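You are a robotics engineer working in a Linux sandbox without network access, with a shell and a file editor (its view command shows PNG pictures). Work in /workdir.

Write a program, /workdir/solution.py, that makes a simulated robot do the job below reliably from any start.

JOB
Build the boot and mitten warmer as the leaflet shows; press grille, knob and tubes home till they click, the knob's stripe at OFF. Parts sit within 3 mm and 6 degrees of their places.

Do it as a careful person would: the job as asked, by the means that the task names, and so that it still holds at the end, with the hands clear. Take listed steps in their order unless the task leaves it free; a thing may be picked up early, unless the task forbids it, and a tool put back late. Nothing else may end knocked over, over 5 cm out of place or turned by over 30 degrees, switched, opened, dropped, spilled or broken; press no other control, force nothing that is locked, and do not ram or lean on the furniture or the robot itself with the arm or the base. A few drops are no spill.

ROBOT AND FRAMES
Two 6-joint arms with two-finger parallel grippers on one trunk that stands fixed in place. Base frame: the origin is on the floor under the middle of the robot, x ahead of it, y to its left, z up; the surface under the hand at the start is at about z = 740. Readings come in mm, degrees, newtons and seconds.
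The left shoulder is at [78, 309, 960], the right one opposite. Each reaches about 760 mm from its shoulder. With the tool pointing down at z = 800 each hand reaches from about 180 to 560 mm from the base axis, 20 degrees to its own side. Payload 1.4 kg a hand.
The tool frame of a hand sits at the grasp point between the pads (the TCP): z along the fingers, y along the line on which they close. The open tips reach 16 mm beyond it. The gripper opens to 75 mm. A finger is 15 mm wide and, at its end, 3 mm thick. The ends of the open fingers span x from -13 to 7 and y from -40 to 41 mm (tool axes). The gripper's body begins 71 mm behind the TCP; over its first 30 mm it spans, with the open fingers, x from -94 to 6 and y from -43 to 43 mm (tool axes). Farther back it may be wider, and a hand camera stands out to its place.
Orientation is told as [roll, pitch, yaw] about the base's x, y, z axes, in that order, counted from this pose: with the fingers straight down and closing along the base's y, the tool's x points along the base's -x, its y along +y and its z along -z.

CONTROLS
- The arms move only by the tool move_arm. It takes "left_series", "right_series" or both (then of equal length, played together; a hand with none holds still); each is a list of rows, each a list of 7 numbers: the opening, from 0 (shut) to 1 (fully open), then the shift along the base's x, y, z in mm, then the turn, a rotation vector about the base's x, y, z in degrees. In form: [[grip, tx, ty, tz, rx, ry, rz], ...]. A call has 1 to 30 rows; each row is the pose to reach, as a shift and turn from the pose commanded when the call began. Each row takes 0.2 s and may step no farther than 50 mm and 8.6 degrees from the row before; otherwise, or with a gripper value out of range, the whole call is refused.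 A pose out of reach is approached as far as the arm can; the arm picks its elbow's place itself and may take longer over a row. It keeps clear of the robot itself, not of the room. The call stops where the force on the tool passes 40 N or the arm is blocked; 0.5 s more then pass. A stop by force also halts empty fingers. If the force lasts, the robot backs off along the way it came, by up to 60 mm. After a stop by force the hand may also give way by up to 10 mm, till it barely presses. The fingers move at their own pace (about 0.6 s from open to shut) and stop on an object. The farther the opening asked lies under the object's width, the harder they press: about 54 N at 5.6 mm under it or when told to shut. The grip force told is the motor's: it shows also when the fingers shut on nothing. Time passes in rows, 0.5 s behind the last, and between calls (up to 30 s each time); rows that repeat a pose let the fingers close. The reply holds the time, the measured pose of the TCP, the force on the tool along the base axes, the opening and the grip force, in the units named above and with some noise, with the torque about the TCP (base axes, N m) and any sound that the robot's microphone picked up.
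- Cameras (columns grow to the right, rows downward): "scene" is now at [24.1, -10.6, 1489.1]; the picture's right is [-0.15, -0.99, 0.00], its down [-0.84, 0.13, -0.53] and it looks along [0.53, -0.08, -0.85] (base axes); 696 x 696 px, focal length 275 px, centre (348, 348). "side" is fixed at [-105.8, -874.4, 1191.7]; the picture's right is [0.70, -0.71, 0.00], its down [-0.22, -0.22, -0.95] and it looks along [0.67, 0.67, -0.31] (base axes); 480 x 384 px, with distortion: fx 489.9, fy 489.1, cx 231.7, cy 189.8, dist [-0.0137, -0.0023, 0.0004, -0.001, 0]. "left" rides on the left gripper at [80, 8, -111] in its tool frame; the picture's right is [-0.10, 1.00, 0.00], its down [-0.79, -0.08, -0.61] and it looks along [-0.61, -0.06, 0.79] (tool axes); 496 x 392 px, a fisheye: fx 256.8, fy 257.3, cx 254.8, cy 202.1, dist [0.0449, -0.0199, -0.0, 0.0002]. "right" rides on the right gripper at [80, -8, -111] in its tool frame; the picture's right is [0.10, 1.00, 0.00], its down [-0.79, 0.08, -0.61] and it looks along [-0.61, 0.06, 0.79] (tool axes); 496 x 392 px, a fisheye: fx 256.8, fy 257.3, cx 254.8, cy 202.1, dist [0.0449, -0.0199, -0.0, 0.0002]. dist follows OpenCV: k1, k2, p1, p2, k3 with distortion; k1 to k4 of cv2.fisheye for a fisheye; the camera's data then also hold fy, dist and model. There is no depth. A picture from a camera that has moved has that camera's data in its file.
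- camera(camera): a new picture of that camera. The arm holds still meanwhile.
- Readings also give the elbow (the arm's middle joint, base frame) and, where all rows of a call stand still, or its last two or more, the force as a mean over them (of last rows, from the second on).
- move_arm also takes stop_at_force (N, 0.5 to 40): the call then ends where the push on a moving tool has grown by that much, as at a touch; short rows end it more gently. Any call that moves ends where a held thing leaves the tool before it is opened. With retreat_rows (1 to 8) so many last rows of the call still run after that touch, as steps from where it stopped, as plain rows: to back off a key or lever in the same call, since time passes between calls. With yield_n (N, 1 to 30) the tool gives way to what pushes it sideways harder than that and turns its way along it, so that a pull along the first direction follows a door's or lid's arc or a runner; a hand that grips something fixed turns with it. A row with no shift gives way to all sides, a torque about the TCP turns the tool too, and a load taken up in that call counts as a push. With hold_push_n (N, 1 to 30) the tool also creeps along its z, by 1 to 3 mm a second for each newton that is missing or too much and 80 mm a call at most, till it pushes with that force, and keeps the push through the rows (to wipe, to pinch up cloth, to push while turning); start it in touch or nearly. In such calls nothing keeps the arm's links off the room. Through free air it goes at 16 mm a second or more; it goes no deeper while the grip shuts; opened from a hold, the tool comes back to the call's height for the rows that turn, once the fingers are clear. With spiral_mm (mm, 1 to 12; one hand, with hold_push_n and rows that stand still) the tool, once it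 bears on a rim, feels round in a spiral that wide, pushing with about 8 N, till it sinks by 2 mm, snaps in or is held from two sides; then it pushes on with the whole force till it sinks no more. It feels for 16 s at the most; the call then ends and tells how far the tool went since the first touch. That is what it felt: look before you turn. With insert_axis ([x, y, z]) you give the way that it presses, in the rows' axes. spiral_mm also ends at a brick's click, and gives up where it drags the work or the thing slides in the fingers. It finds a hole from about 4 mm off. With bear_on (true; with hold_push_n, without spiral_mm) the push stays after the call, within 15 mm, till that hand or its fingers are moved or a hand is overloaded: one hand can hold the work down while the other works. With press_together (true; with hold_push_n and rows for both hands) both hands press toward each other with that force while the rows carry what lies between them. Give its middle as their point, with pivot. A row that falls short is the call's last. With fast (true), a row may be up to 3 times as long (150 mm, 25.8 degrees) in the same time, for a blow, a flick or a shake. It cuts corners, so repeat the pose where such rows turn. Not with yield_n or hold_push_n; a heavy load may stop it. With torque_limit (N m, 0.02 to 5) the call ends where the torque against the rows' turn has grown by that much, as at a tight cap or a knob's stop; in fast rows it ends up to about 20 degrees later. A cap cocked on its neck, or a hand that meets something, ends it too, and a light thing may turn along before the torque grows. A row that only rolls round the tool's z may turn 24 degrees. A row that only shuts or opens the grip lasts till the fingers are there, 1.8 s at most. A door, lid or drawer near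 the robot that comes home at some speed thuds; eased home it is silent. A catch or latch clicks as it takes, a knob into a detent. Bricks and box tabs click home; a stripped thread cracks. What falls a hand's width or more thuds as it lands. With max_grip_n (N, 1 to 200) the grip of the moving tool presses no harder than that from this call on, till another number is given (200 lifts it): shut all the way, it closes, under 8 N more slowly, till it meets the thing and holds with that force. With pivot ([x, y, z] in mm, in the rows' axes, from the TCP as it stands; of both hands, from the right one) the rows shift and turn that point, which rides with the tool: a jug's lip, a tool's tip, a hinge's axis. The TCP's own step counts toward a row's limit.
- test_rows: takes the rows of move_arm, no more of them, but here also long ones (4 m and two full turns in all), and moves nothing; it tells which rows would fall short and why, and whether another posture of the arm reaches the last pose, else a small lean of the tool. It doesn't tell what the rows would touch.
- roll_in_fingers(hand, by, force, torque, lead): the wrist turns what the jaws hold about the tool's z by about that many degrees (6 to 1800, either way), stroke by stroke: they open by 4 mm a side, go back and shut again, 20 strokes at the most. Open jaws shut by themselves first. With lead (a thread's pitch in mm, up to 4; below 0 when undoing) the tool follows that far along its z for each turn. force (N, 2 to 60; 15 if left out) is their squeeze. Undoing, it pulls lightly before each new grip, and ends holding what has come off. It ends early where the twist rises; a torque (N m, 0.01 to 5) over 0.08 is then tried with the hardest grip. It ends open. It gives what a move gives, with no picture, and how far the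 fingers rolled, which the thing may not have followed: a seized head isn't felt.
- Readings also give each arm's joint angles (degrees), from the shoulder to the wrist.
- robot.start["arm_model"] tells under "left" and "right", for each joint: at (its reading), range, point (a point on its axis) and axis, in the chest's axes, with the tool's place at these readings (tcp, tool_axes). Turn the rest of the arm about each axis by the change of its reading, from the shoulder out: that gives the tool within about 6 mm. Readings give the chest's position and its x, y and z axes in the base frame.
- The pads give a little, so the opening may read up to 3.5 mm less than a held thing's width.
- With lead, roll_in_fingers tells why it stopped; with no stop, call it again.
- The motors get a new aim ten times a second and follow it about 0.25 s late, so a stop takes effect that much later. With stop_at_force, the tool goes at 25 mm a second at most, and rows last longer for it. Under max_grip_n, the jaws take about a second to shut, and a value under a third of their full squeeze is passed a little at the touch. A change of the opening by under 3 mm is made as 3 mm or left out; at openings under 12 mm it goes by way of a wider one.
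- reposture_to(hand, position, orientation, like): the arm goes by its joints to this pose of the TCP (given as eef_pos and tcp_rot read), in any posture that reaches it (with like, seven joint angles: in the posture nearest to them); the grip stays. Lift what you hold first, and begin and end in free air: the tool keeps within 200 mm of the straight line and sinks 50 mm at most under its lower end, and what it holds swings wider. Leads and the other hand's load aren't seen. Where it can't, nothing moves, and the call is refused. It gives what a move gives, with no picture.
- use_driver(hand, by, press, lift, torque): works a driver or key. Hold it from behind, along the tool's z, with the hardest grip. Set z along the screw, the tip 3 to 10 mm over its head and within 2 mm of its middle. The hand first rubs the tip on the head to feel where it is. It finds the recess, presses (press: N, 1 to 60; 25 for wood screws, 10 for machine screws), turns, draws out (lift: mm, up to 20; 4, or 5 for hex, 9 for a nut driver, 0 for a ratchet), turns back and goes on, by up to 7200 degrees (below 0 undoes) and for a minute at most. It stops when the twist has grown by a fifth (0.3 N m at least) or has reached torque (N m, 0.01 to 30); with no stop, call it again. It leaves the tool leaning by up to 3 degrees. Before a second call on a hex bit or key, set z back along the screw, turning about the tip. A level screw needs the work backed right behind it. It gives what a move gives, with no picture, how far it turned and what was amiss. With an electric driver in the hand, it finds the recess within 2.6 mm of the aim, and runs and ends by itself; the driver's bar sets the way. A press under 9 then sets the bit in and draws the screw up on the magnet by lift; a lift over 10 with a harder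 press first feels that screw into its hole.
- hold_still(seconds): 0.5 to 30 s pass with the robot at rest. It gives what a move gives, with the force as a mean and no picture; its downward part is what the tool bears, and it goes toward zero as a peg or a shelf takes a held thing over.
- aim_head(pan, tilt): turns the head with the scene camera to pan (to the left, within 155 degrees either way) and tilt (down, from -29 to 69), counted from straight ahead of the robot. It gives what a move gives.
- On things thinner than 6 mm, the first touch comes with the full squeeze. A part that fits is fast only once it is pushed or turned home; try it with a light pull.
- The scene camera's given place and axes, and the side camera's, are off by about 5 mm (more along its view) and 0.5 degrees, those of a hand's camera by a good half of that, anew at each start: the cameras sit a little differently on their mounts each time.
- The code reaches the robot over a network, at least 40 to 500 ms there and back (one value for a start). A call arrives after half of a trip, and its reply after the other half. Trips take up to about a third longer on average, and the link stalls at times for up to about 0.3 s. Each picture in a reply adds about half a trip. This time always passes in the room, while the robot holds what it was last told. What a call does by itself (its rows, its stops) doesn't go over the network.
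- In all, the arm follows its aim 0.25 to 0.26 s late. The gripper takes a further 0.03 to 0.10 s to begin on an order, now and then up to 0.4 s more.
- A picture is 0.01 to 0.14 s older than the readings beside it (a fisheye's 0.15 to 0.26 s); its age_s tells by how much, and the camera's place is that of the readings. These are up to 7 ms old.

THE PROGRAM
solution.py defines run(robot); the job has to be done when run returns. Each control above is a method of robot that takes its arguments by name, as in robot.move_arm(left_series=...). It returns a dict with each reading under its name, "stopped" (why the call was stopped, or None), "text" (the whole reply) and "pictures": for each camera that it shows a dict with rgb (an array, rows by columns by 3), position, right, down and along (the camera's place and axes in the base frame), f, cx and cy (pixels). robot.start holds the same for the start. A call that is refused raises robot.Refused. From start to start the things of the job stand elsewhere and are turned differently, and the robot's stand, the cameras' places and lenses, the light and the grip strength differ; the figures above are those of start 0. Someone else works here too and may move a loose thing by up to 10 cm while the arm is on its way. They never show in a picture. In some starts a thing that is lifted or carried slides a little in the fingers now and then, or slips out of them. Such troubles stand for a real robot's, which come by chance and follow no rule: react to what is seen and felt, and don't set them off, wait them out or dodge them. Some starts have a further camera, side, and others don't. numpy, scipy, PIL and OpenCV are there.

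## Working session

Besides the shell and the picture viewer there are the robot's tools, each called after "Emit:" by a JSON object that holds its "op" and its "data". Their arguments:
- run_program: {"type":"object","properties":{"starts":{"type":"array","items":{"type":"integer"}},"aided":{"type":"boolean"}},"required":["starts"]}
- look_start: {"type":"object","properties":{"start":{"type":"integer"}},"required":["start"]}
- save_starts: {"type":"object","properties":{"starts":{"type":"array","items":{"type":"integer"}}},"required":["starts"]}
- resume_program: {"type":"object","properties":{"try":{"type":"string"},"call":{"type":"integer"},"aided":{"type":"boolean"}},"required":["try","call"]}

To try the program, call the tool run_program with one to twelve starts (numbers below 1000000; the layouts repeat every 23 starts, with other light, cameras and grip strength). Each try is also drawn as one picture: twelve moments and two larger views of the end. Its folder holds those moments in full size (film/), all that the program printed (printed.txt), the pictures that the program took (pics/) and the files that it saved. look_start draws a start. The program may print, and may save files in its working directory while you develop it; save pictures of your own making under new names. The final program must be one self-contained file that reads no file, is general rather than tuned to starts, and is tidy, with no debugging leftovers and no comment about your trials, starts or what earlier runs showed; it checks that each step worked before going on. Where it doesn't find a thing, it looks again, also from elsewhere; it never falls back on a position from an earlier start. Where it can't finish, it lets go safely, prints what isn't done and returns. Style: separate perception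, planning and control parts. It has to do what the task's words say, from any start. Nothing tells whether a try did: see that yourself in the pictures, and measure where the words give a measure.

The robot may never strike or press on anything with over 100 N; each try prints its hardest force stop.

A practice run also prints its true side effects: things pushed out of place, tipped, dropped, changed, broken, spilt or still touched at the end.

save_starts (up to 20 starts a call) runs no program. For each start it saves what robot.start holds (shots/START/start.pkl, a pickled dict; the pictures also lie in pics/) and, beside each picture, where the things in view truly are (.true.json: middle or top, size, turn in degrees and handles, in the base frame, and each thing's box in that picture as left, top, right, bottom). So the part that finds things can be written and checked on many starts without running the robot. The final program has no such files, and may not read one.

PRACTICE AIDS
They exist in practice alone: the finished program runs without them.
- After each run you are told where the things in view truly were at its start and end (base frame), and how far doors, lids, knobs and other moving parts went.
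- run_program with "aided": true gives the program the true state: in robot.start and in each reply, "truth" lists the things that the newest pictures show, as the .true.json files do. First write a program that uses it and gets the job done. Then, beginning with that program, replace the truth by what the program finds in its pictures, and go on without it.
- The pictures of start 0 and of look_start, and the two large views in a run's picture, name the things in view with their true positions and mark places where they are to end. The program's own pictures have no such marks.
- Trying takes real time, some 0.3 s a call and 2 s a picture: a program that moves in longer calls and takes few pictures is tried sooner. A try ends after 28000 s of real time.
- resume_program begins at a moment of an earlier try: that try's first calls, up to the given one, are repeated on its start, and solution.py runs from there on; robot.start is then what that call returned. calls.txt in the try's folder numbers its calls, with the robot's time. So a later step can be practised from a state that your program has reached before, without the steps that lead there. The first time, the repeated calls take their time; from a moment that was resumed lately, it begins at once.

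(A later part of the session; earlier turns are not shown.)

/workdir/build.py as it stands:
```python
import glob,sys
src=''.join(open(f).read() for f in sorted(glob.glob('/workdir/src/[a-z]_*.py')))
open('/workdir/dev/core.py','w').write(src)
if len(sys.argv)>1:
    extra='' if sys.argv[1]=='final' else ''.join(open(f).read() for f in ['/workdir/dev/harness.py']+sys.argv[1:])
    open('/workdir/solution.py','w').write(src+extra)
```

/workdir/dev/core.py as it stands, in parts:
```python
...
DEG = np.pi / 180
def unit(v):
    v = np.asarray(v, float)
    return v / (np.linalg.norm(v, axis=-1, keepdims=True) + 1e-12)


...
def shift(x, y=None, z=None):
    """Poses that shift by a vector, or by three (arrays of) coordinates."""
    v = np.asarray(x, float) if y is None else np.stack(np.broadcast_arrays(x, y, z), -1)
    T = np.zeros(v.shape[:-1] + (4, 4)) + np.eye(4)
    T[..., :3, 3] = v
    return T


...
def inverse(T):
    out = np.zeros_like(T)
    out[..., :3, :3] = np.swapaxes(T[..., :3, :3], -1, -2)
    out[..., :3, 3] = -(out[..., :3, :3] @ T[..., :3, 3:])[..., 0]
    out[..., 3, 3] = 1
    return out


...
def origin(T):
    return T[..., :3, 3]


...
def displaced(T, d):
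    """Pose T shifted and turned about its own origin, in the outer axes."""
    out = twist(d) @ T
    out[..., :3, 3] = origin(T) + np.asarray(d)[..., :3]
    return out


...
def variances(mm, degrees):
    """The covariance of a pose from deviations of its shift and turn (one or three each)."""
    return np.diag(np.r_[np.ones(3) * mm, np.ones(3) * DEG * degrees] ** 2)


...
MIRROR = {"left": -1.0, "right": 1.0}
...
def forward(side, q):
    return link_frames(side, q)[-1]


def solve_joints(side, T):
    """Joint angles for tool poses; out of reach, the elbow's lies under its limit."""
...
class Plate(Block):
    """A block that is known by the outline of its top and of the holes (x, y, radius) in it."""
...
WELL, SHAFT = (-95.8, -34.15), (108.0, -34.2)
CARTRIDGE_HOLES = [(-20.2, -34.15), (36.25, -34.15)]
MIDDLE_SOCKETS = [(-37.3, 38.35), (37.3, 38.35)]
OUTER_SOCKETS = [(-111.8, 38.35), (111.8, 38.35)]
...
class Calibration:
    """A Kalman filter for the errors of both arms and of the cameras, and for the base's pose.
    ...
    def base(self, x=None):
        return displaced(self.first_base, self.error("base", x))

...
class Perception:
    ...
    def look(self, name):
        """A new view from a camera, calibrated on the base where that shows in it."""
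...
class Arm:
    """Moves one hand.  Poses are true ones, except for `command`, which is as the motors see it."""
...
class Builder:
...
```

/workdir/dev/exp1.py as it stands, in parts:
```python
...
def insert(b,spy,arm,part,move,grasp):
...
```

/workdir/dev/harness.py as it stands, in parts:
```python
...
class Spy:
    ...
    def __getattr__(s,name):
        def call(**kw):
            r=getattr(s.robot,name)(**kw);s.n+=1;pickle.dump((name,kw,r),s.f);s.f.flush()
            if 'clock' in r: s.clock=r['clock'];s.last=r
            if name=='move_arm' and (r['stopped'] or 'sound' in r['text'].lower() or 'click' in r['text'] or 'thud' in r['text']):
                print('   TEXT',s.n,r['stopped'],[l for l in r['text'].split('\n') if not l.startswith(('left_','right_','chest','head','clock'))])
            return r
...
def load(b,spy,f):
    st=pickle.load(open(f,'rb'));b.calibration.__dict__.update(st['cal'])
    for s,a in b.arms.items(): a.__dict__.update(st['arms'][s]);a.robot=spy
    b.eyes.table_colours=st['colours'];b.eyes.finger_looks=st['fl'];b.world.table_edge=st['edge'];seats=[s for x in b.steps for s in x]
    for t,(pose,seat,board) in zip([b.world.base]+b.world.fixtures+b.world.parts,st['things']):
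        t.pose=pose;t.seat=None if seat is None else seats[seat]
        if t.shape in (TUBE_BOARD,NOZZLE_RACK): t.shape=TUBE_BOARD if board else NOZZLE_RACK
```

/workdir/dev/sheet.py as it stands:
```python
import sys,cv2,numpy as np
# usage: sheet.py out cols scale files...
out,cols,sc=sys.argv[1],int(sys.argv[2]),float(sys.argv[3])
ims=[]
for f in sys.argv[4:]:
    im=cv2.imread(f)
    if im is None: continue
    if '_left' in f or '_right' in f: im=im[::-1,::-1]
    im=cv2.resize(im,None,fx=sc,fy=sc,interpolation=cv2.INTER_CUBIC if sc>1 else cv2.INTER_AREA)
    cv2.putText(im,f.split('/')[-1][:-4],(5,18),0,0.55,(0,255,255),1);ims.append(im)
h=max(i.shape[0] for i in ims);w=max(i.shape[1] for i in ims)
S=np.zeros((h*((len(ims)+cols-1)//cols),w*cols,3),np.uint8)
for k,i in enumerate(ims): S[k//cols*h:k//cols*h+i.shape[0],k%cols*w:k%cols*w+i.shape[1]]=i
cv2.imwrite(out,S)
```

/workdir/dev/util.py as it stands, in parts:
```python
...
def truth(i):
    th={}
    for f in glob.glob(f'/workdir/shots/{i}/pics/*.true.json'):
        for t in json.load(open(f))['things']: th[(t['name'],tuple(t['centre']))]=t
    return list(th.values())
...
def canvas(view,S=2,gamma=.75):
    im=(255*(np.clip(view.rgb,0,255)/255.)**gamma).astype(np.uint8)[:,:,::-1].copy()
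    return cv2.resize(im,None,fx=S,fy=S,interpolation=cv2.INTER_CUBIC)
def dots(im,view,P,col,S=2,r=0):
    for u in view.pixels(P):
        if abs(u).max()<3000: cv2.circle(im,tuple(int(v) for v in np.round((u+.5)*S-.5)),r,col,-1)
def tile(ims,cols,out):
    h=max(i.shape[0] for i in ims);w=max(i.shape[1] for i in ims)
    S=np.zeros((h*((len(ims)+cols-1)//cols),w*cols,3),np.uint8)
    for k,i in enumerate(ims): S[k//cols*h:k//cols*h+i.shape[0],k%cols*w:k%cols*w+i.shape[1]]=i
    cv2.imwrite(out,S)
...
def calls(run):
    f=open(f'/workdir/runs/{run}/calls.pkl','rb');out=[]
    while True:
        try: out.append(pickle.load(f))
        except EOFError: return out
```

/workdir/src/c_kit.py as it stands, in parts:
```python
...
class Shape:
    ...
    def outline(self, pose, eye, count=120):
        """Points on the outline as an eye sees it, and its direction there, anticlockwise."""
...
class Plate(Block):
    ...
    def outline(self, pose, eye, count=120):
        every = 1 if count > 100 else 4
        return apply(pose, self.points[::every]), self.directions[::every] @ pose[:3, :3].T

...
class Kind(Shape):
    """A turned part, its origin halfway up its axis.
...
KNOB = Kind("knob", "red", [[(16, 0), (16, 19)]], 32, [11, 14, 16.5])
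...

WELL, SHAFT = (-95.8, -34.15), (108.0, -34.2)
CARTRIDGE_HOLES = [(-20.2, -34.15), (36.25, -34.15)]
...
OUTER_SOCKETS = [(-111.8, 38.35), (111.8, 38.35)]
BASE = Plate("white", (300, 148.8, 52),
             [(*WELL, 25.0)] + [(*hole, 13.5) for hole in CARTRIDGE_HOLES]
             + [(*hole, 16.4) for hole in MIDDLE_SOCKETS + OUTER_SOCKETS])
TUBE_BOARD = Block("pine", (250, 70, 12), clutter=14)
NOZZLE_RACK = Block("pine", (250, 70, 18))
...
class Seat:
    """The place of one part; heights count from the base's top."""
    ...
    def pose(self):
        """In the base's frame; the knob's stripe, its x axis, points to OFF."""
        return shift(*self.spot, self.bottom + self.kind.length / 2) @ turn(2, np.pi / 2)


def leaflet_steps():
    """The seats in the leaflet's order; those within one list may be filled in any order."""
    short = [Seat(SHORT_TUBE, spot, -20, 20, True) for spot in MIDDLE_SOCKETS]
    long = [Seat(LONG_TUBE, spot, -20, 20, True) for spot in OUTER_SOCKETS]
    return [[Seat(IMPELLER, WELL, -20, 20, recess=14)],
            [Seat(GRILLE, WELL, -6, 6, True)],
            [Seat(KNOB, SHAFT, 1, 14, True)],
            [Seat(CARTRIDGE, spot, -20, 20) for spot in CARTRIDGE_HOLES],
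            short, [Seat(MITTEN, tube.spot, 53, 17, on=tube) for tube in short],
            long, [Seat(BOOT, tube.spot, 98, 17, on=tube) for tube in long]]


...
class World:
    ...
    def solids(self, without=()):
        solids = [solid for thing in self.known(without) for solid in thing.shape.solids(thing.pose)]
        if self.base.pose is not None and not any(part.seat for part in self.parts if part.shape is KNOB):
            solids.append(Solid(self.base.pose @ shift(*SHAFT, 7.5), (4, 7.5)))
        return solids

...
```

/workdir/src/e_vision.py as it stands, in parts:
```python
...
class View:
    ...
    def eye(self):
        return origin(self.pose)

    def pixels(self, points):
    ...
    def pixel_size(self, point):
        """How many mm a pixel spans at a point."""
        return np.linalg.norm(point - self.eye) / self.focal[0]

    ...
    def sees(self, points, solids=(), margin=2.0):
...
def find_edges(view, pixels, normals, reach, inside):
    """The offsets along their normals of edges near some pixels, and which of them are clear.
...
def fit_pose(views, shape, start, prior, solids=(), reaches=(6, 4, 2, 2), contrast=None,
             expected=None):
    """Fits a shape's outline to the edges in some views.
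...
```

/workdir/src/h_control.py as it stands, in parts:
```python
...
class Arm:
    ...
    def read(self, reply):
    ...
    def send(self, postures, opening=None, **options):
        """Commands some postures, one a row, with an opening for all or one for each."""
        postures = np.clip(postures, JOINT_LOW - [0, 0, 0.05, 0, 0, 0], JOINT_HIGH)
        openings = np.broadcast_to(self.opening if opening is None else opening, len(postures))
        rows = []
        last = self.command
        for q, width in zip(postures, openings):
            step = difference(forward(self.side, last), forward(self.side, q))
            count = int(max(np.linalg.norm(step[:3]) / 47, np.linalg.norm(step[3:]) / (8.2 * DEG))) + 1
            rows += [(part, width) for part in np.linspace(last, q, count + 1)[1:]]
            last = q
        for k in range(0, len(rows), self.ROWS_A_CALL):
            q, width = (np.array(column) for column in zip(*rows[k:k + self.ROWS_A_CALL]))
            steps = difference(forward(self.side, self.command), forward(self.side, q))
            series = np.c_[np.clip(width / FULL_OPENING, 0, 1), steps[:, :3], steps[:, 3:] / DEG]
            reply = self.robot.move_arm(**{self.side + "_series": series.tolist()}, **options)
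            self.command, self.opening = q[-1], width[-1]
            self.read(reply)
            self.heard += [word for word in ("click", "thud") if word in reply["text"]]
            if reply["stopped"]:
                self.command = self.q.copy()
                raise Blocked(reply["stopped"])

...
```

```bash
cd /workdir; cat > /tmp/q.py <<'E'
import sys; sys.path.insert(0,'/workdir/dev')
from util import *
import collections
C=calls('010_start21')
print(collections.Counter(k for n,kw,r in C for k in r))
print(C[99][2]['text'])
print(collections.Counter(l.split(':')[0] for n,kw,r in C[1:] for l in r['text'].split('\n')))
for t in truth(21): print(t)
E
python /tmp/q.py | cut -c1-700; python dev/sheet.py view/a.png 3 0.62 runs/010_start21/v0{72_0_pick,82_0_held}.jpg runs/010_start21/v104_0_seated.jpg runs/010_start21/v1{16_0_pick,23_0_held,46_0_seated}.jpg
```

```text
Counter({'stopped': 262, 'text': 262, 'pictures': 262, 'clock': 228, 'left_eef_pos': 228, 'left_tcp_rot': 228, 'left_force': 228, 'left_torque': 228, 'left_width': 228, 'left_gripper_force': 228, 'left_joint angles': 228, 'left_elbow': 228, 'right_eef_pos': 228, 'right_tcp_rot': 228, 'right_force': 228, 'right_torque': 228, 'right_width': 228, 'right_gripper_force': 228, 'right_joint angles': 228, 'right_elbow': 228, 'chest position': 228, 'chest axes': 228, 'head pan, tilt': 228, "right joints allow a turn about the tool's z of": 114, "left joints allow a turn about the tool's z of": 113, 'taken': 34, 'left_mean force': 11, 'right_mean force': 11, 'arm_model': 1, 'heard': 1, 'stops so far':
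clock: 149.0
left_eef_pos: [429.7, 122.5, 807.4]
left_tcp_rot: [-2.7, -0.6, -110.9]
left_force: [-0.4, -0.2, 23.5]
left_torque: [0.04, -0.05, -0.03]
left_width: 53.6
left_gripper_force: 52.6
left_joint angles: [31.2, 42.4, 0.0, 86.5, 53.7, 88.9, -79.7]
left_elbow: [229.2, 197.0, 1155.0]
right_eef_pos: [211.4, -517.0, 1031.1]
right_tcp_rot: [-0.1, -10.1, -54.7]
right_force: [1.8, -0.3, -0.2]
right_torque: [-0.02, -0.01, 0.0]
right_width: 75.0
right_gripper_force: 0.1
right_joint angles: [-55.0, -0.2, 0.0, 92.1, 78.0, 90.1, -0.3]
right_elbow: [71.1, -316.0, 1223.9]
left joints allow a turn about the tool's z of: [30.0, -200.0]
chest position: [-0.2, -0.1, 960.0]
chest axes: [[1.0, 0.0, 0.0004], [0.0, 1.0, 0.0001], [-0.0004, -0.0001, 1.0]]
head pan, tilt: [1.6, 53.4]
Counter({'clock': 227, 'left_eef_pos': 227, 'left_tcp_rot': 227, 'left_force': 227, 'left_torque': 227, 'left_width': 227, 'left_gripper_force': 227, 'left_joint angles': 227, 'left_elbow': 227, 'right_eef_pos': 227, 'right_tcp_rot': 227, 'right_force': 227, 'right_torque': 227, 'right_width': 227, 'right_gripper_force': 227, 'right_joint angles': 227, 'right_elbow': 227, 'chest position': 227, 'chest axes': 227, 'head pan, tilt': 227, "right joints allow a turn about the tool's z of": 114, "left joints allow a turn about the tool's z of": 113, 'taken': 34, 'left_mean force': 11, 'right_mean force': 11, 'heard': 1, 'stops so far': 1, 'stopped in row 3 (left hand)': 1})
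{'name': 'blower base', 'centre': [468.0, 27.0, 773.0], 'size': [300.0, 150.0, 67.0], 'yaw': -89.0, 'tilt': 0, 'foot_top_z': [740.0, 807.0], 'box': [-3, 195, 130, 282]}
{'name': 'fan impeller', 'centre': [366.0, 245.0, 753.0], 'size': [45.0, 45.0, 26.0], 'yaw': 126.0, 'tilt': 0, 'foot_top_z': [740.0, 766.0], 'box': [108, 166, 134, 191]}
{'name': 'charcoal cartridge', 'centre': [408.0, -286.0, 760.0], 'size': [26.0, 26.0, 40.0], 'yaw': 120.0, 'tilt': 0, 'foot_top_z': [740.0, 780.0], 'box': [-27, 217, -13, 234]}
{'name': 'charcoal cartridge', 'centre': [368.0, -208.0, 760.0], 'size': [26.0, 26.0, 40.0], 'yaw': 153.0, 'tilt': 0, 'foot_top_z': [740.0, 780.0], 'box': [-24, 201, -9, 220]}
{'name': 'boot nozzle', 'centre': [511.0, -431.0, 774.0], 'size': [46.0, 46.0, 69.0], 'yaw': 22.0, 'tilt': 0, 'foot_top_z': [740.0, 809.0], 'box': [-32, 240, -12, 267]}
{'name': 'mitten nozzle', 'centre': [458.0, -214.0, 779.0], 'size': [35.0, 35.0, 78.0], 'yaw': 103.0, 'tilt': 0, 'foot_top_z': [740.0, 818.0], 'box': [-13, 228, 8, 257]}
{'name': 'mitten nozzle', 'centre': [633.0, -355.0, 779.0], 'size': [35.0, 35.0, 78.0], 'yaw': 157.0, 'tilt': 0, 'foot_top_z': [740.0, 818.0], 'box': [0, 265, 21, 294]}
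{'name': 'boot nozzle', 'centre': [411.0, -456.0, 774.0], 'size': [46.0, 46.0, 69.0], 'yaw': -68.0, 'tilt': 0, 'foot_top_z': [740.0, 809.0], 'box': [-44, 221, -33, 243]}
{'name': 'long air tube', 'centre': [385.0, 457.0, 756.0], 'size': [32.0, 31.0, 135.0], 'yaw': -180.0, 'tilt': 90, 'foot_top_z': [740.0, 771.0], 'box': [200, 160, 290, 191]}
{'name': 'short air tube', 'centre': [498.0, 268.0, 762.0], 'size': [32.0, 31.0, 90.0], 'yaw': 48.0, 'tilt': 82, 'foot_top_z': [738.0, 785.0]}
{'name': 'short air tube', 'centre': [627.0, 210.0, 762.0], 'size': [32.0, 31.0, 90.0], 'yaw': -132.0, 'tilt': 81, 'foot_top_z': [738.0, 786.0]}
{'name': 'long air tube', 'centre': [709.0, 363.0, 756.0], 'size': [32.0, 31.0, 135.0], 'yaw': -17.0, 'tilt': 90, 'foot_top_z': [734.0, 778.0], 'box': [197, 282, 252, 299]}
{'name': 'fan grille', 'centre': [366.0, 358.0, 750.0], 'size': [56.0, 56.0, 21.0], 'yaw': 93.0, 'tilt': 0, 'foot_top_z': [740.0, 761.0], 'box': [161, 154, 199, 189]}
{'name': 'timer knob', 'centre': [578.0, -476.0, 749.0], 'size': [32.0, 32.0, 19.0], 'yaw': 158.0, 'tilt': 0, 'foot_top_z': [740.0, 759.0], 'box': [-17, 255, -7, 267]}
{'name': 'nozzle rack', 'centre': [550.0, -270.0, 749.0], 'size': [250.0, 70.0, 18.0], 'yaw': -90.0, 'tilt': 0, 'foot_top_z': [740.0, 758.0], 'box': [-15, 241, 31, 272]}
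{'name': 'tube board', 'centre': [569.0, 341.0, 753.0], 'size': [250.0, 70.0, 26.0], 'yaw': -93.0, 'tilt': 0, 'foot_top_z': [740.0, 766.0], 'box': [197, 236, 262, 265]}
```

View /workdir/view/a.png

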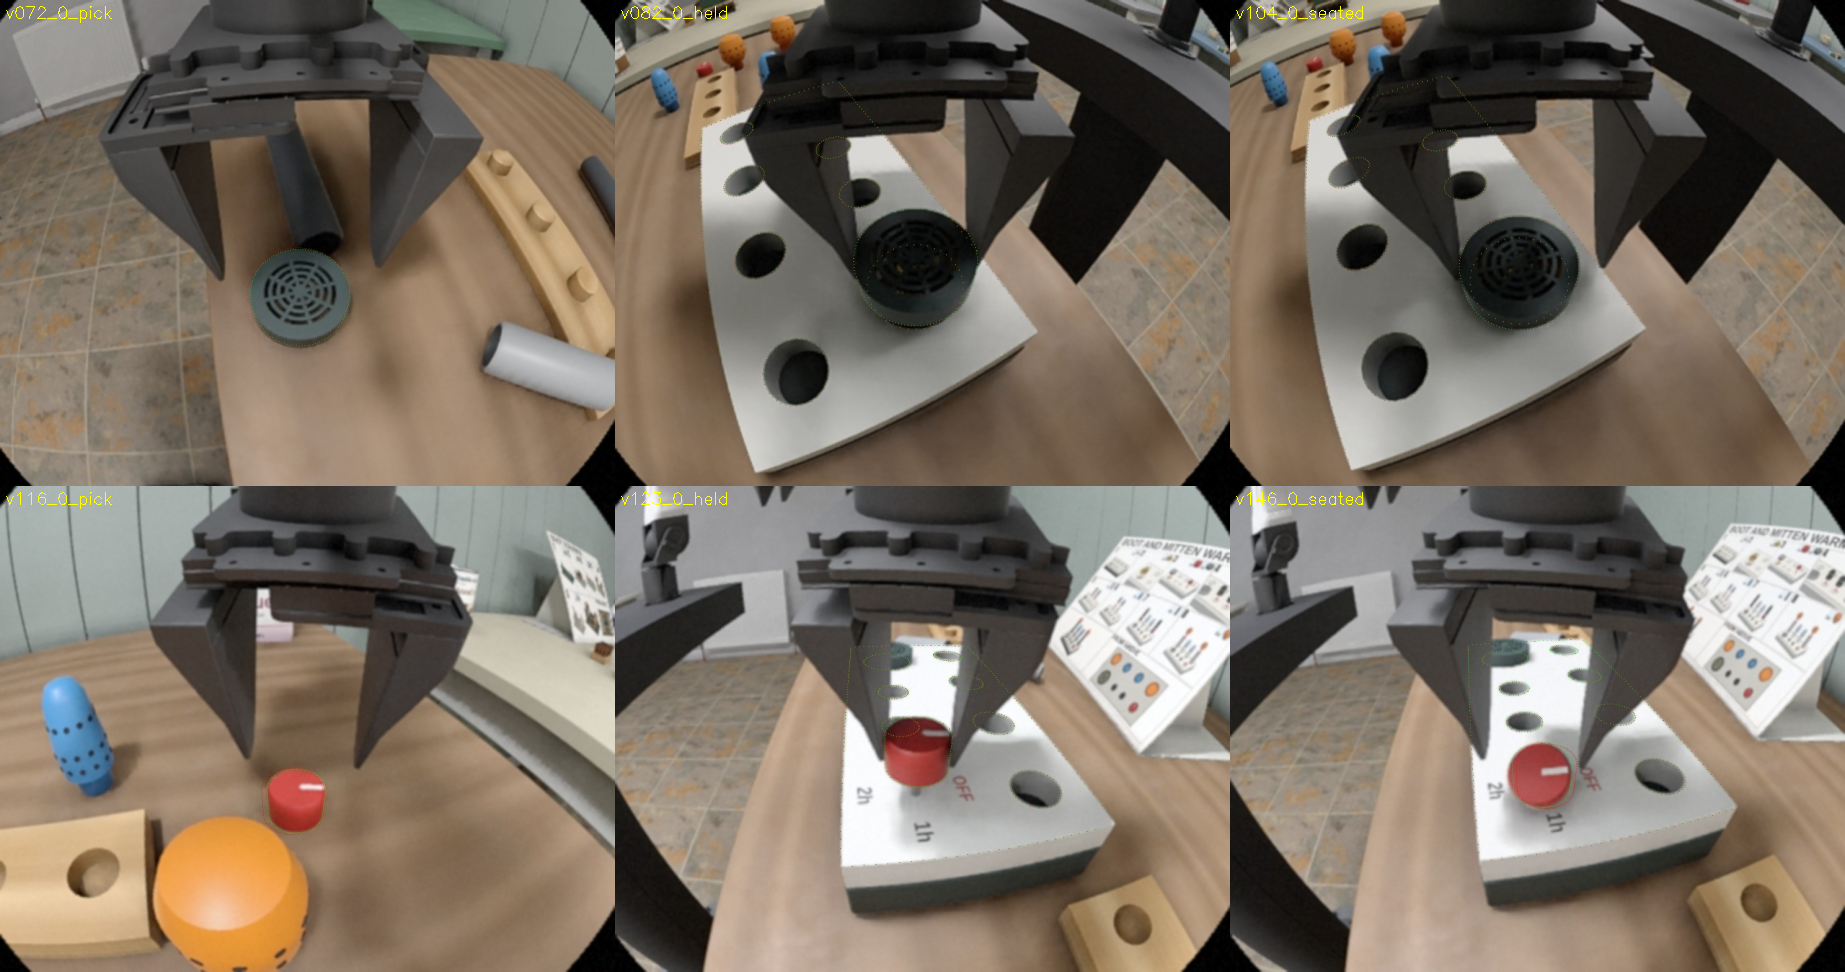

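```bash
cd /workdir; cat > /tmp/q.py <<'E'
import sys; sys.path.insert(0,'/workdir/dev')
from util import *
for run in ('010_start21','010_start4'):
    C=calls(run)
    for n,(name,kw,r) in enumerate(C):
        if 'heard' in r: print(run,n,r['heard'],[l for l in r['text'].split('\n') if 'heard' in l])
C=calls('010_start21')
for n in list(range(118,133)):
    name,kw,r=C[n]
    if name!='move_arm': continue
    print(n,len(kw['right_series']),np.array(kw['right_series'][-1]),np.array(r['right_eef_pos']),np.array(r['right_joint angles'])[[0,1,3,4,5,6]],r['right_force'])
E
python /tmp/q.py | cut -c1-250;  python dev/sheet.py view/a.png 3 0.62 runs/010_start21/v1{55_0_pick,64_0_held,83_0_seated}.jpg runs/010_start21/v2{35_0_pick,38_0_held,45_0_held}.jpg
```

```text
010_start21 98 snap ['heard: snap']
010_start4 89 snap ['heard: snap']
119 2 [ 0.   -0.79  0.05 -3.39  1.22 -0.25  1.56] [431.4 -82.2 839.3] [ 28.5  33.6  92.9  38.7  74.5 -45.2] [1.9, 1.0, 1.0]
120 1 [ 0.    1.31 -1.29  1.45  0.15 -0.32 -0.26] [431.9 -83.5 839.8] [ 28.3  33.6  92.9  38.8  74.5 -45.4] [0.2, 0.8, -0.2]
121 1 [ 0.    0.9  -0.25  1.08  0.15 -0.32 -0.26] [432.5 -83.5 840.9] [ 28.3  33.1  93.5  38.1  74.6 -45.4] [2.0, 2.0, -0.6]
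122 1 [ 0.    0.43 -0.24  0.2  -0.06  0.12 -0.2 ] [433.  -84.1 841.1] [ 28.2  33.1  93.5  38.2  74.5 -45.4] [2.6, 1.7, -0.2]
124 2 [ 0.   -0.2  -0.1  -3.63 -0.43  0.37 -1.53] [433.9 -83.3 843.6] [ 28.2  33.2  92.8  38.6  74.7 -43.7] [3.1, 1.8, 0.2]
125 1 [ 0.   -0.61 -0.42 -4.58 -0.36  0.03  0.13] [433.5 -82.1 840. ] [ 28.4  33.6  92.8  38.3  74.9 -43.8] [-1.2, -0.8, 1.7]
126 1 [ 0.   -0.91 -0.5  -1.82 -0.24 -0.06  0.09] [433.3 -83.  837.3] [ 28.6  33.8  93.2  37.8  75.5 -43.8] [-8.1, -4.3, 0.5]
127 1 [ 0.   -0.96  0.65  0.34  0.3   0.09  0.11] [433.8 -83.5 837.4] [ 28.4  33.8  93.2  37.7  75.4 -43.8] [-0.3, -0.3, 0.0]
128 1 [ 0.   -0.92  0.33  0.31  0.15  0.12  0.08] [433.7 -83.3 837.4] [ 28.5  33.8  93.3  37.7  75.4 -43.8] [0.7, 0.4, 0.9]
129 1 [ 0.   -0.93  0.32  0.31  0.15  0.12  0.1 ] [429.8 -85.4 832.3] [ 28.4  33.7  94.5  37.   75.1 -43.8] [1.7, 0.5, 0.7]
130 5 [ 0.    3.21  1.81 -0.99  0.12 -0.42 -0.01] [433.6 -82.2 836.3] [ 28.5  33.8  93.6  37.1  75.1 -43.8] [1.2, 0.4, 1.0]
131 3 [ 0.   -0.49  0.97 -4.07  0.    0.    0.13] [434.8 -81.2 834.2] [ 28.5  34.1  93.6  36.5  75.1 -43.7] [0.6, 0.0, 0.2]
132 5 [  0.   -11.56  -7.41  -8.02  -1.35   1.86  -0.36] [428.4 -84.4 828.5] [ 28.6  33.7  95.7  35.5  75.2 -43.6] [1.7, 0.4, 2.5]
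```

View /workdir/view/a.png

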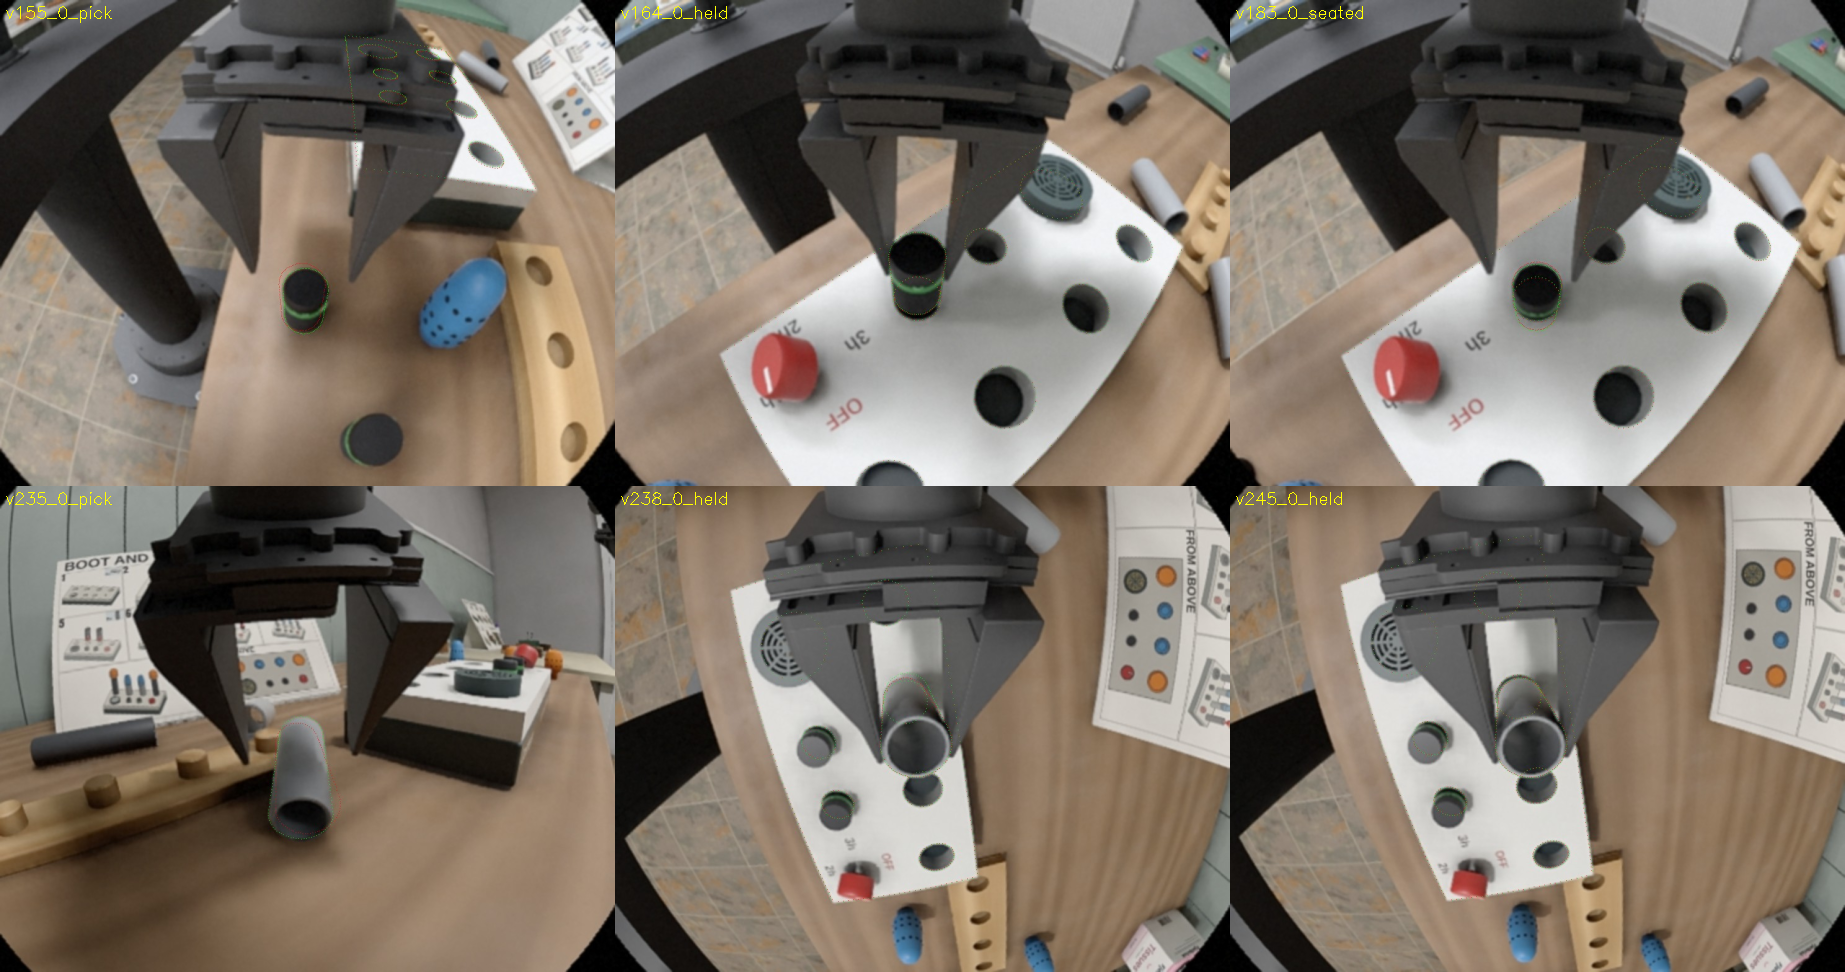

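```bash
cd /workdir
sed -i 's/Plate("white", (300, 148.8, 52)/Plate("white", (300, 148.8, 55)/' src/c_kit.py
python - <<'E'
s=open('/workdir/src/h_control.py').read()
s=s.replace('''self.heard += [word for word in ("click", "thud") if word in reply["text"]]''','''self.heard += [reply["heard"]] if reply.get("heard") else []''')
open('/workdir/src/h_control.py','w').write(s)
s=open('/workdir/dev/harness.py').read()
s=s.replace("(r['stopped'] or 'sound' in r['text'].lower() or 'click' in r['text'] or 'thud' in r['text'])","(r['stopped'] or r.get('heard') or 'spiral_mm' in kw)")
open('/workdir/dev/harness.py','w').write(s)
E
cat >> dev/util.py <<'E'
class Stub:
    def camera(s,camera): return s.reply
def replay(run,until=10**9):
    """yields n, builder, camera name, view for all pictures of a run (base and calibration only)"""
    C=calls(run);r=Stub();r.start=C[0][2];b=Builder(r)
    for n,(name,kw,rep) in enumerate(C[1:until],1):
        if name=='camera':
            r.reply=rep;v=b.eyes.look(kw['camera']);yield n,b,kw['camera'],v
        else:
            for s in MIRROR:
                if s+'_series' in kw: b.arms[s].read(rep)
def crop(v,P,half,S=6):
    u=v.pixels(np.array(P,float));x,y=int(u[0]),int(u[1])
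    return lambda im: cv2.copyMakeBorder(im,half*S,half*S,half*S,half*S,0)[y*S:(y+2*half)*S,x*S:(x+2*half)*S][::-1,::-1]
E
python build.py; cat > /tmp/q.py <<'E'
import sys; sys.path.insert(0,'/workdir/dev')
from util import *
K=Kind('shaft','grey',[[(3,0),(3,12)]],6,[3])
ims=[]
for run,until in (('010_start21',125),('010_start4',90)):
  for n,b,cam,v in replay(run,until):
    if cam=='scene' or not v.shows_base: continue
    T=b.world.base.pose@shift(*SHAFT,6)
    if v.sees(origin(T)[None])[0] and v.pixel_size(origin(T))<1.0:
        im=canvas(v,8,1);dots(im,v,K.outline(T,v.eye,24)[0],(0,0,255),8,1);ims.append(crop(v,origin(T),20,8)(im));print(run,n,v.pixel_size(origin(T)))
tile(ims,5,'/workdir/view/a.png')
E
python /tmp/q.py
```

```text
010_start21 18 0.9793030933960598
010_start21 20 0.9226889334779476
010_start21 24 0.9267993820795366
010_start21 118 0.6824580143367145
010_start21 123 0.671845615015185
010_start4 9 0.8205796143691682
010_start4 20 0.9922601159176426
010_start4 22 0.910629879364316
010_start4 24 0.9509981748173447
```

View /workdir/view/a.png

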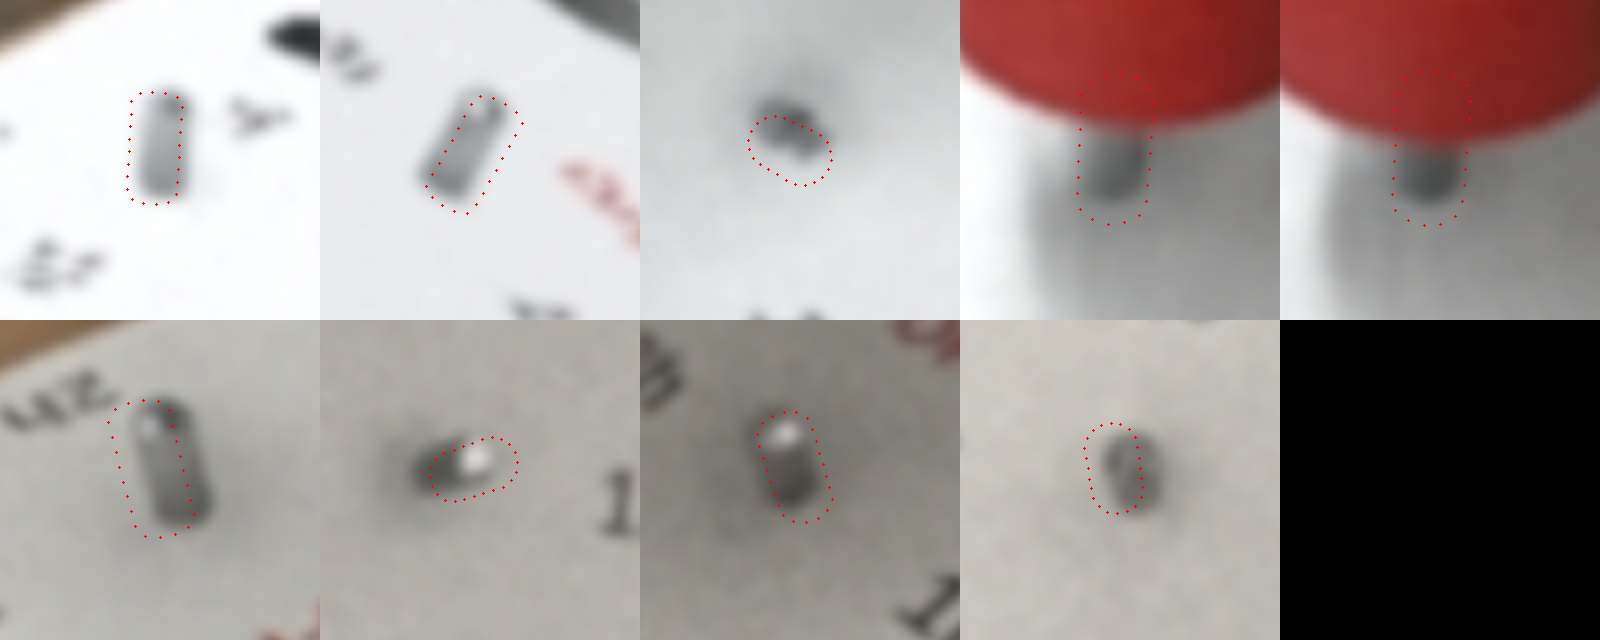

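```bash
cd /workdir; cat > /tmp/q.py <<'E'
import sys; sys.path.insert(0,'/workdir/dev')
from util import *
import copy
V=[]
for run,until in (('010_start21',117),('010_start4',90),('009_start21',60),('009_start4',60)):
  for n,b,cam,v in replay(run,until):
    if cam=='scene' or not v.shows_base: continue
    T=b.world.base.pose@shift(*SHAFT,6)
    if v.sees(origin(T)[None])[0] and v.pixel_size(origin(T))<1.3:
        v.pose=inverse(b.world.base.pose)@v.pose;V.append(v)
print(len(V))
for r in (2.3,2.5,2.7,3.0):
    K=Kind('shaft','grey',[[(r,0),(r,10),(r*.75,11.3),(r*.3,12)]],6,[3])
    f=fit_pose(V,K,shift(106,-34.2,6),variances((3,3,0),0),reaches=(4,3,2,2),contrast=-np.ones(3));print(r,origin(f.pose),f.support)
ims=[]
for v in V[:10]:
    im=canvas(v,8,1);dots(im,v,K.outline(f.pose,v.eye,24)[0],(0,0,255),8,1);ims.append(crop(v,origin(f.pose),14,8)(im))
tile(ims,5,'/workdir/view/a.png')
# holes and edges
for x,y,r in [(*WELL,25)]+[(*h,13.5) for h in CARTRIDGE_HOLES]+[(*h,16.4) for h in MIDDLE_SOCKETS+OUTER_SOCKETS]:
    out=[]
    P=Plate('white',(300,148.8,55),[(0,0,r)]);P.points=P.points[-40:];P.directions=P.directions[-40:]
    f=fit_pose(V,P,shift(x,y,0),variances((3,3,0),0),reaches=(3,2,2),contrast=np.ones(3))
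    res=[]
    for v in V:
        p,d=P.outline(f.pose,v.eye);s=v.sees(p);p,d=p[s],d[s];u=v.pixels(p);nn=unit(v.pixels(p+.1*d)-u)[:,::-1]*[-1,1]
        o,c=find_edges(v,u,nn,2,np.ones(3));sc=((v.pixels(p+.1*unit(p-origin(f.pose)))-u)*nn).sum(1)/.1;res+=list((o/sc)[c])
    print(x,y,r,origin(f.pose),f.support,'r',r+np.median(res))
E
python /tmp/q.py
```

```text
28
2.3 [105.28 -34.1    6.  ] 0.7607142857142857
2.5 [105.48 -34.05   6.  ] 0.8473214285714286
2.7 [105.53 -34.04   6.  ] 0.905952380952381
3.0 [105.57 -34.05   6.  ] 0.9360119047619048
-95.8 -34.15 25 [-95.85 -34.11  -0.  ] 0.9917269906928645 r 24.481777257152334
-20.2 -34.15 13.5 [-20.2  -34.02  -0.  ] 0.9955357142857143 r 13.073953463280645
36.25 -34.15 13.5 [ 36.2  -34.03  -0.  ] 0.9955357142857143 r 13.08158257279124
-37.3 38.35 16.4 [-37.23  38.34  -0.  ] 0.9964285714285714 r 15.950980780166677
37.3 38.35 16.4 [37.24 38.29 -0.  ] 0.9990950226244344 r 15.970277395576383
-111.8 38.35 16.4 [-111.68   38.33   -0.  ] 0.9950544015825915 r 15.900368155940757
111.8 38.35 16.4 [111.65  38.23  -0.  ] 1.0 r 15.986192751952153
```

View /workdir/view/a.png

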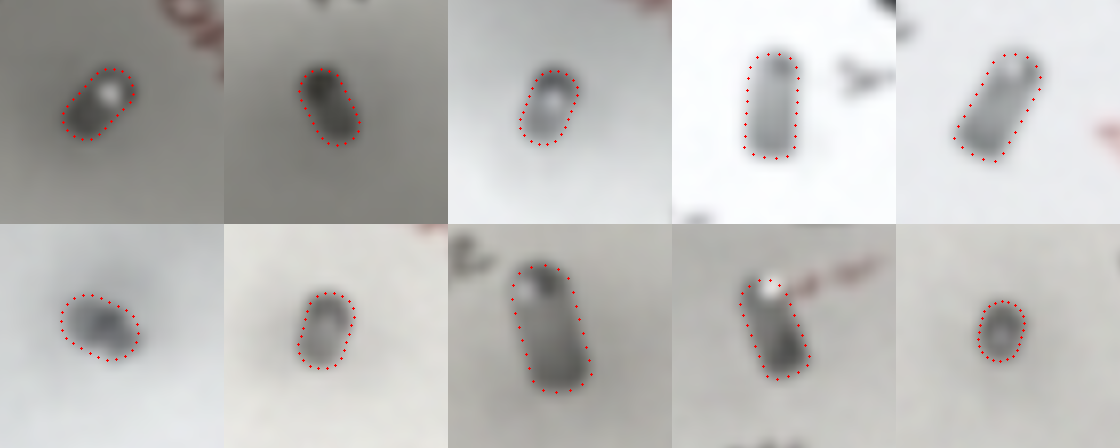

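```bash
cd /workdir; python - <<'E'
s=open('/workdir/src/c_kit.py').read()
a=s.index('WELL, SHAFT =');b=s.index('TUBE_BOARD =')
s=s[:a]+'''WELL, SHAFT = (-95.0, -34.0), (105.0, -34.0)
CARTRIDGE_HOLES = [(-20.0, -34.0), (36.0, -34.0)]
MIDDLE_SOCKETS = [(-37.0, 38.0), (37.0, 38.0)]
OUTER_SOCKETS = [(-111.0, 38.0), (111.0, 38.0)]
BASE = Plate("white", (298, 147.8, 55),
             [(*WELL, 24.4)] + [(*hole, 13.05) for hole in CARTRIDGE_HOLES]
             + [(*hole, 15.9) for hole in MIDDLE_SOCKETS + OUTER_SOCKETS])
'''+s[b:]
s=s.replace("shift(*SHAFT, 7.5), (4, 7.5)","shift(*SHAFT, 6), (3, 6)").replace("Seat(KNOB, SHAFT, 1, 14, True)","Seat(KNOB, SHAFT, 1, 11, True)")
open('/workdir/src/c_kit.py','w').write(s)
E
python build.py; cat > /tmp/q.py <<'E'
import sys; sys.path.insert(0,'/workdir/dev')
from util import *
def track(run):
    C=calls(run);r=Stub();r.start=C[0][2];cal=Calibration();arms={s:Arm(r,s,cal) for s in MIRROR};out=[]
    cmd={s:forward(s,arms[s].q) for s in MIRROR}
    for n,(name,kw,rep) in enumerate(C[1:],1):
        for s in MIRROR:
            if s+'_series' in kw:
                R=np.array(kw[s+'_series']);T=displaced(cmd[s],np.c_[R[:,1:4],R[:,4:]*DEG]);qs=solve_joints(s,np.concatenate([cmd[s][None],T]))
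                q0=arms[s].q;arms[s].read(rep);cmd[s]=T[-1]
                out.append(dict(n=n,side=s,qs=qs,q0=q0,q=arms[s].q,F=arms[s].force,run=run,rep=rep))
    return out
if __name__=='__main__':
  D=[d for run in ('010_start21','010_start4','009_start4','009_start21') for d in track(run)]
  free=[d for d in D if np.abs(d['qs'][-1]-d['q']).max()<1.2*DEG and abs(d['F'][2])<1.6]
  for j in range(6):
    x=np.array([(d['q'][j]-d['q0'][j])/DEG for d in free]);v=np.array([(d['qs'][-1,j]-d['qs'][-2,j])/DEG for d in free]);y=np.array([(d['qs'][-1,j]-d['q'][j])/DEG for d in free])
    print('joint',j)
    for lo,hi in ((-9,-2),(-2,-.7),(-.7,-.25),(-.25,-.05),(.05,.25),(.25,.7),(.7,2),(2,9)):
        m=(v>lo)&(v<=hi)&(x*np.sign(v)>.3)
        if m.sum(): print('   v',lo,hi,m.sum(),'lead',y[m].mean().round(2),'sd',y[m].std().round(2))
    m=abs(x)<.1;print('   stuck',m.sum(),np.percentile(y[m],[0,5,50,95,100]))
  # flex
  A=[];B=[]
  for run,a,b in (('010_start21',93,99),('010_start21',177,179),('010_start21',217,219),('010_start21',58,60),('010_start21',135,141),('010_start4',85,89),('010_start21',254,258)):
    ds=[d for d in D if d['run']==run and a<=d['n']<=b];L=np.array([d['qs'][-1]-d['q'] for d in ds]);P=np.array([origin(forward(d['side'],d['q'])) for d in ds])
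    J=np.array([(origin(forward(ds[0]['side'],ds[0]['q']+1e-4*e))-P[0])/1e-4 for e in np.eye(6)]).T
    print(run,a,'dz/dF',np.polyfit([d['F'][2] for d in ds],P[:,2],1)[0])
    for l,p in zip(L-L.mean(0),P-P.mean(0)): A.append(J*l);B.append(p)
  A=np.concatenate(A)[:,1:5];B=np.concatenate(B);c=np.linalg.lstsq(A,B,rcond=None)[0];print(c,(A@c-B).std())
E
cp /tmp/q.py dev/track.py; python /tmp/q.py
```

```text
joint 0
   v -9 -2 11 lead -0.13 sd 0.15
   v -2 -0.7 1 lead -0.09 sd 0.0
   v -0.7 -0.25 5 lead -0.13 sd 0.09
   v -0.25 -0.05 5 lead -0.01 sd 0.04
   v 0.05 0.25 5 lead 0.13 sd 0.08
   v 0.25 0.7 12 lead 0.14 sd 0.14
   v 0.7 2 4 lead 0.06 sd 0.16
   v 2 9 9 lead 0.05 sd 0.24
   stuck 102 [-0.27 -0.18  0.02  0.18  0.35]
joint 1
   v -9 -2 8 lead 0.02 sd 0.51
   v -2 -0.7 4 lead -0.23 sd 0.47
   v -0.7 -0.25 12 lead -0.49 sd 0.24
   v -0.25 -0.05 4 lead -0.07 sd 0.17
   v 0.05 0.25 14 lead 0.3 sd 0.15
   v 0.25 0.7 11 lead 0.47 sd 0.23
   v 0.7 2 25 lead 0.39 sd 0.28
   v 2 9 7 lead 0.43 sd 0.14
   stuck 81 [-0.61 -0.43  0.16  0.55  1.11]
joint 2
   v -9 -2 9 lead -0.25 sd 0.39
   v -2 -0.7 11 lead -0.42 sd 0.51
   v -0.7 -0.25 21 lead -0.24 sd 0.4
   v -0.25 -0.05 5 lead 0.12 sd 0.48
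   v 0.05 0.25 21 lead -0.15 sd 0.28
   v 0.25 0.7 15 lead -0.02 sd 0.25
   v 0.7 2 12 lead 0.04 sd 0.52
   v 2 9 7 lead 0.25 sd 0.35
   stuck 56 [-0.89 -0.62 -0.17  0.38  0.57]
joint 3
   v -9 -2 8 lead -0.38 sd 0.17
   v -2 -0.7 21 lead -0.11 sd 0.36
   v -0.7 -0.25 27 lead -0.14 sd 0.29
   v -0.25 -0.05 17 lead -0.22 sd 0.36
   v 0.05 0.25 6 lead -0.03 sd 0.42
   v 0.25 0.7 15 lead 0.15 sd 0.26
   v 0.7 2 13 lead 0.39 sd 0.34
   v 2 9 3 lead 0.26 sd 0.2
   stuck 47 [-0.48 -0.41  0.04  0.55  0.66]
joint 4
   v -9 -2 7 lead -0.2 sd 0.15
   v -2 -0.7 6 lead -0.15 sd 0.31
   v -0.7 -0.25 8 lead -0.34 sd 0.1
   v -0.25 -0.05 10 lead -0.12 sd 0.2
   v 0.05 0.25 9 lead 0.25 sd 0.2
   v 0.25 0.7 7 lead 0.38 sd 0.15
   v 0.7 2 6 lead 0.02 sd 0.43
   v 2 9 6 lead 0.3 sd 0.24
   stuck 106 [-0.51 -0.39  0.    0.38  0.57]
joint 5
   v -9 -2 6 lead -0.24 sd 0.09
   v -2 -0.7 8 lead -0.28 sd 0.17
   v -0.7 -0.25 6 lead -0.11 sd 0.15
   v -0.25 -0.05 8 lead -0.13 sd 0.15
   v 0.05 0.25 6 lead 0.13 sd 0.18
   v 0.25 0.7 9 lead 0.26 sd 0.21
   v 0.7 2 3 lead 0.21 sd 0.29
   v 2 9 9 lead 0.24 sd 0.24
   stuck 107 [-0.62 -0.28  0.02  0.32  0.56]
010_start21 93 dz/dF -0.1763190195122985
010_start21 177 dz/dF -0.16178895300908921
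010_start21 217 dz/dF -0.21212739893829718
010_start21 58 dz/dF -0.046875000000052326
010_start21 135 dz/dF -0.19677907766273525
010_start4 85 dz/dF -0.3663614098605197
010_start21 254 dz/dF -0.21963924739547325
[0.08 0.03 0.07 0.03] 0.42012729974990415
```

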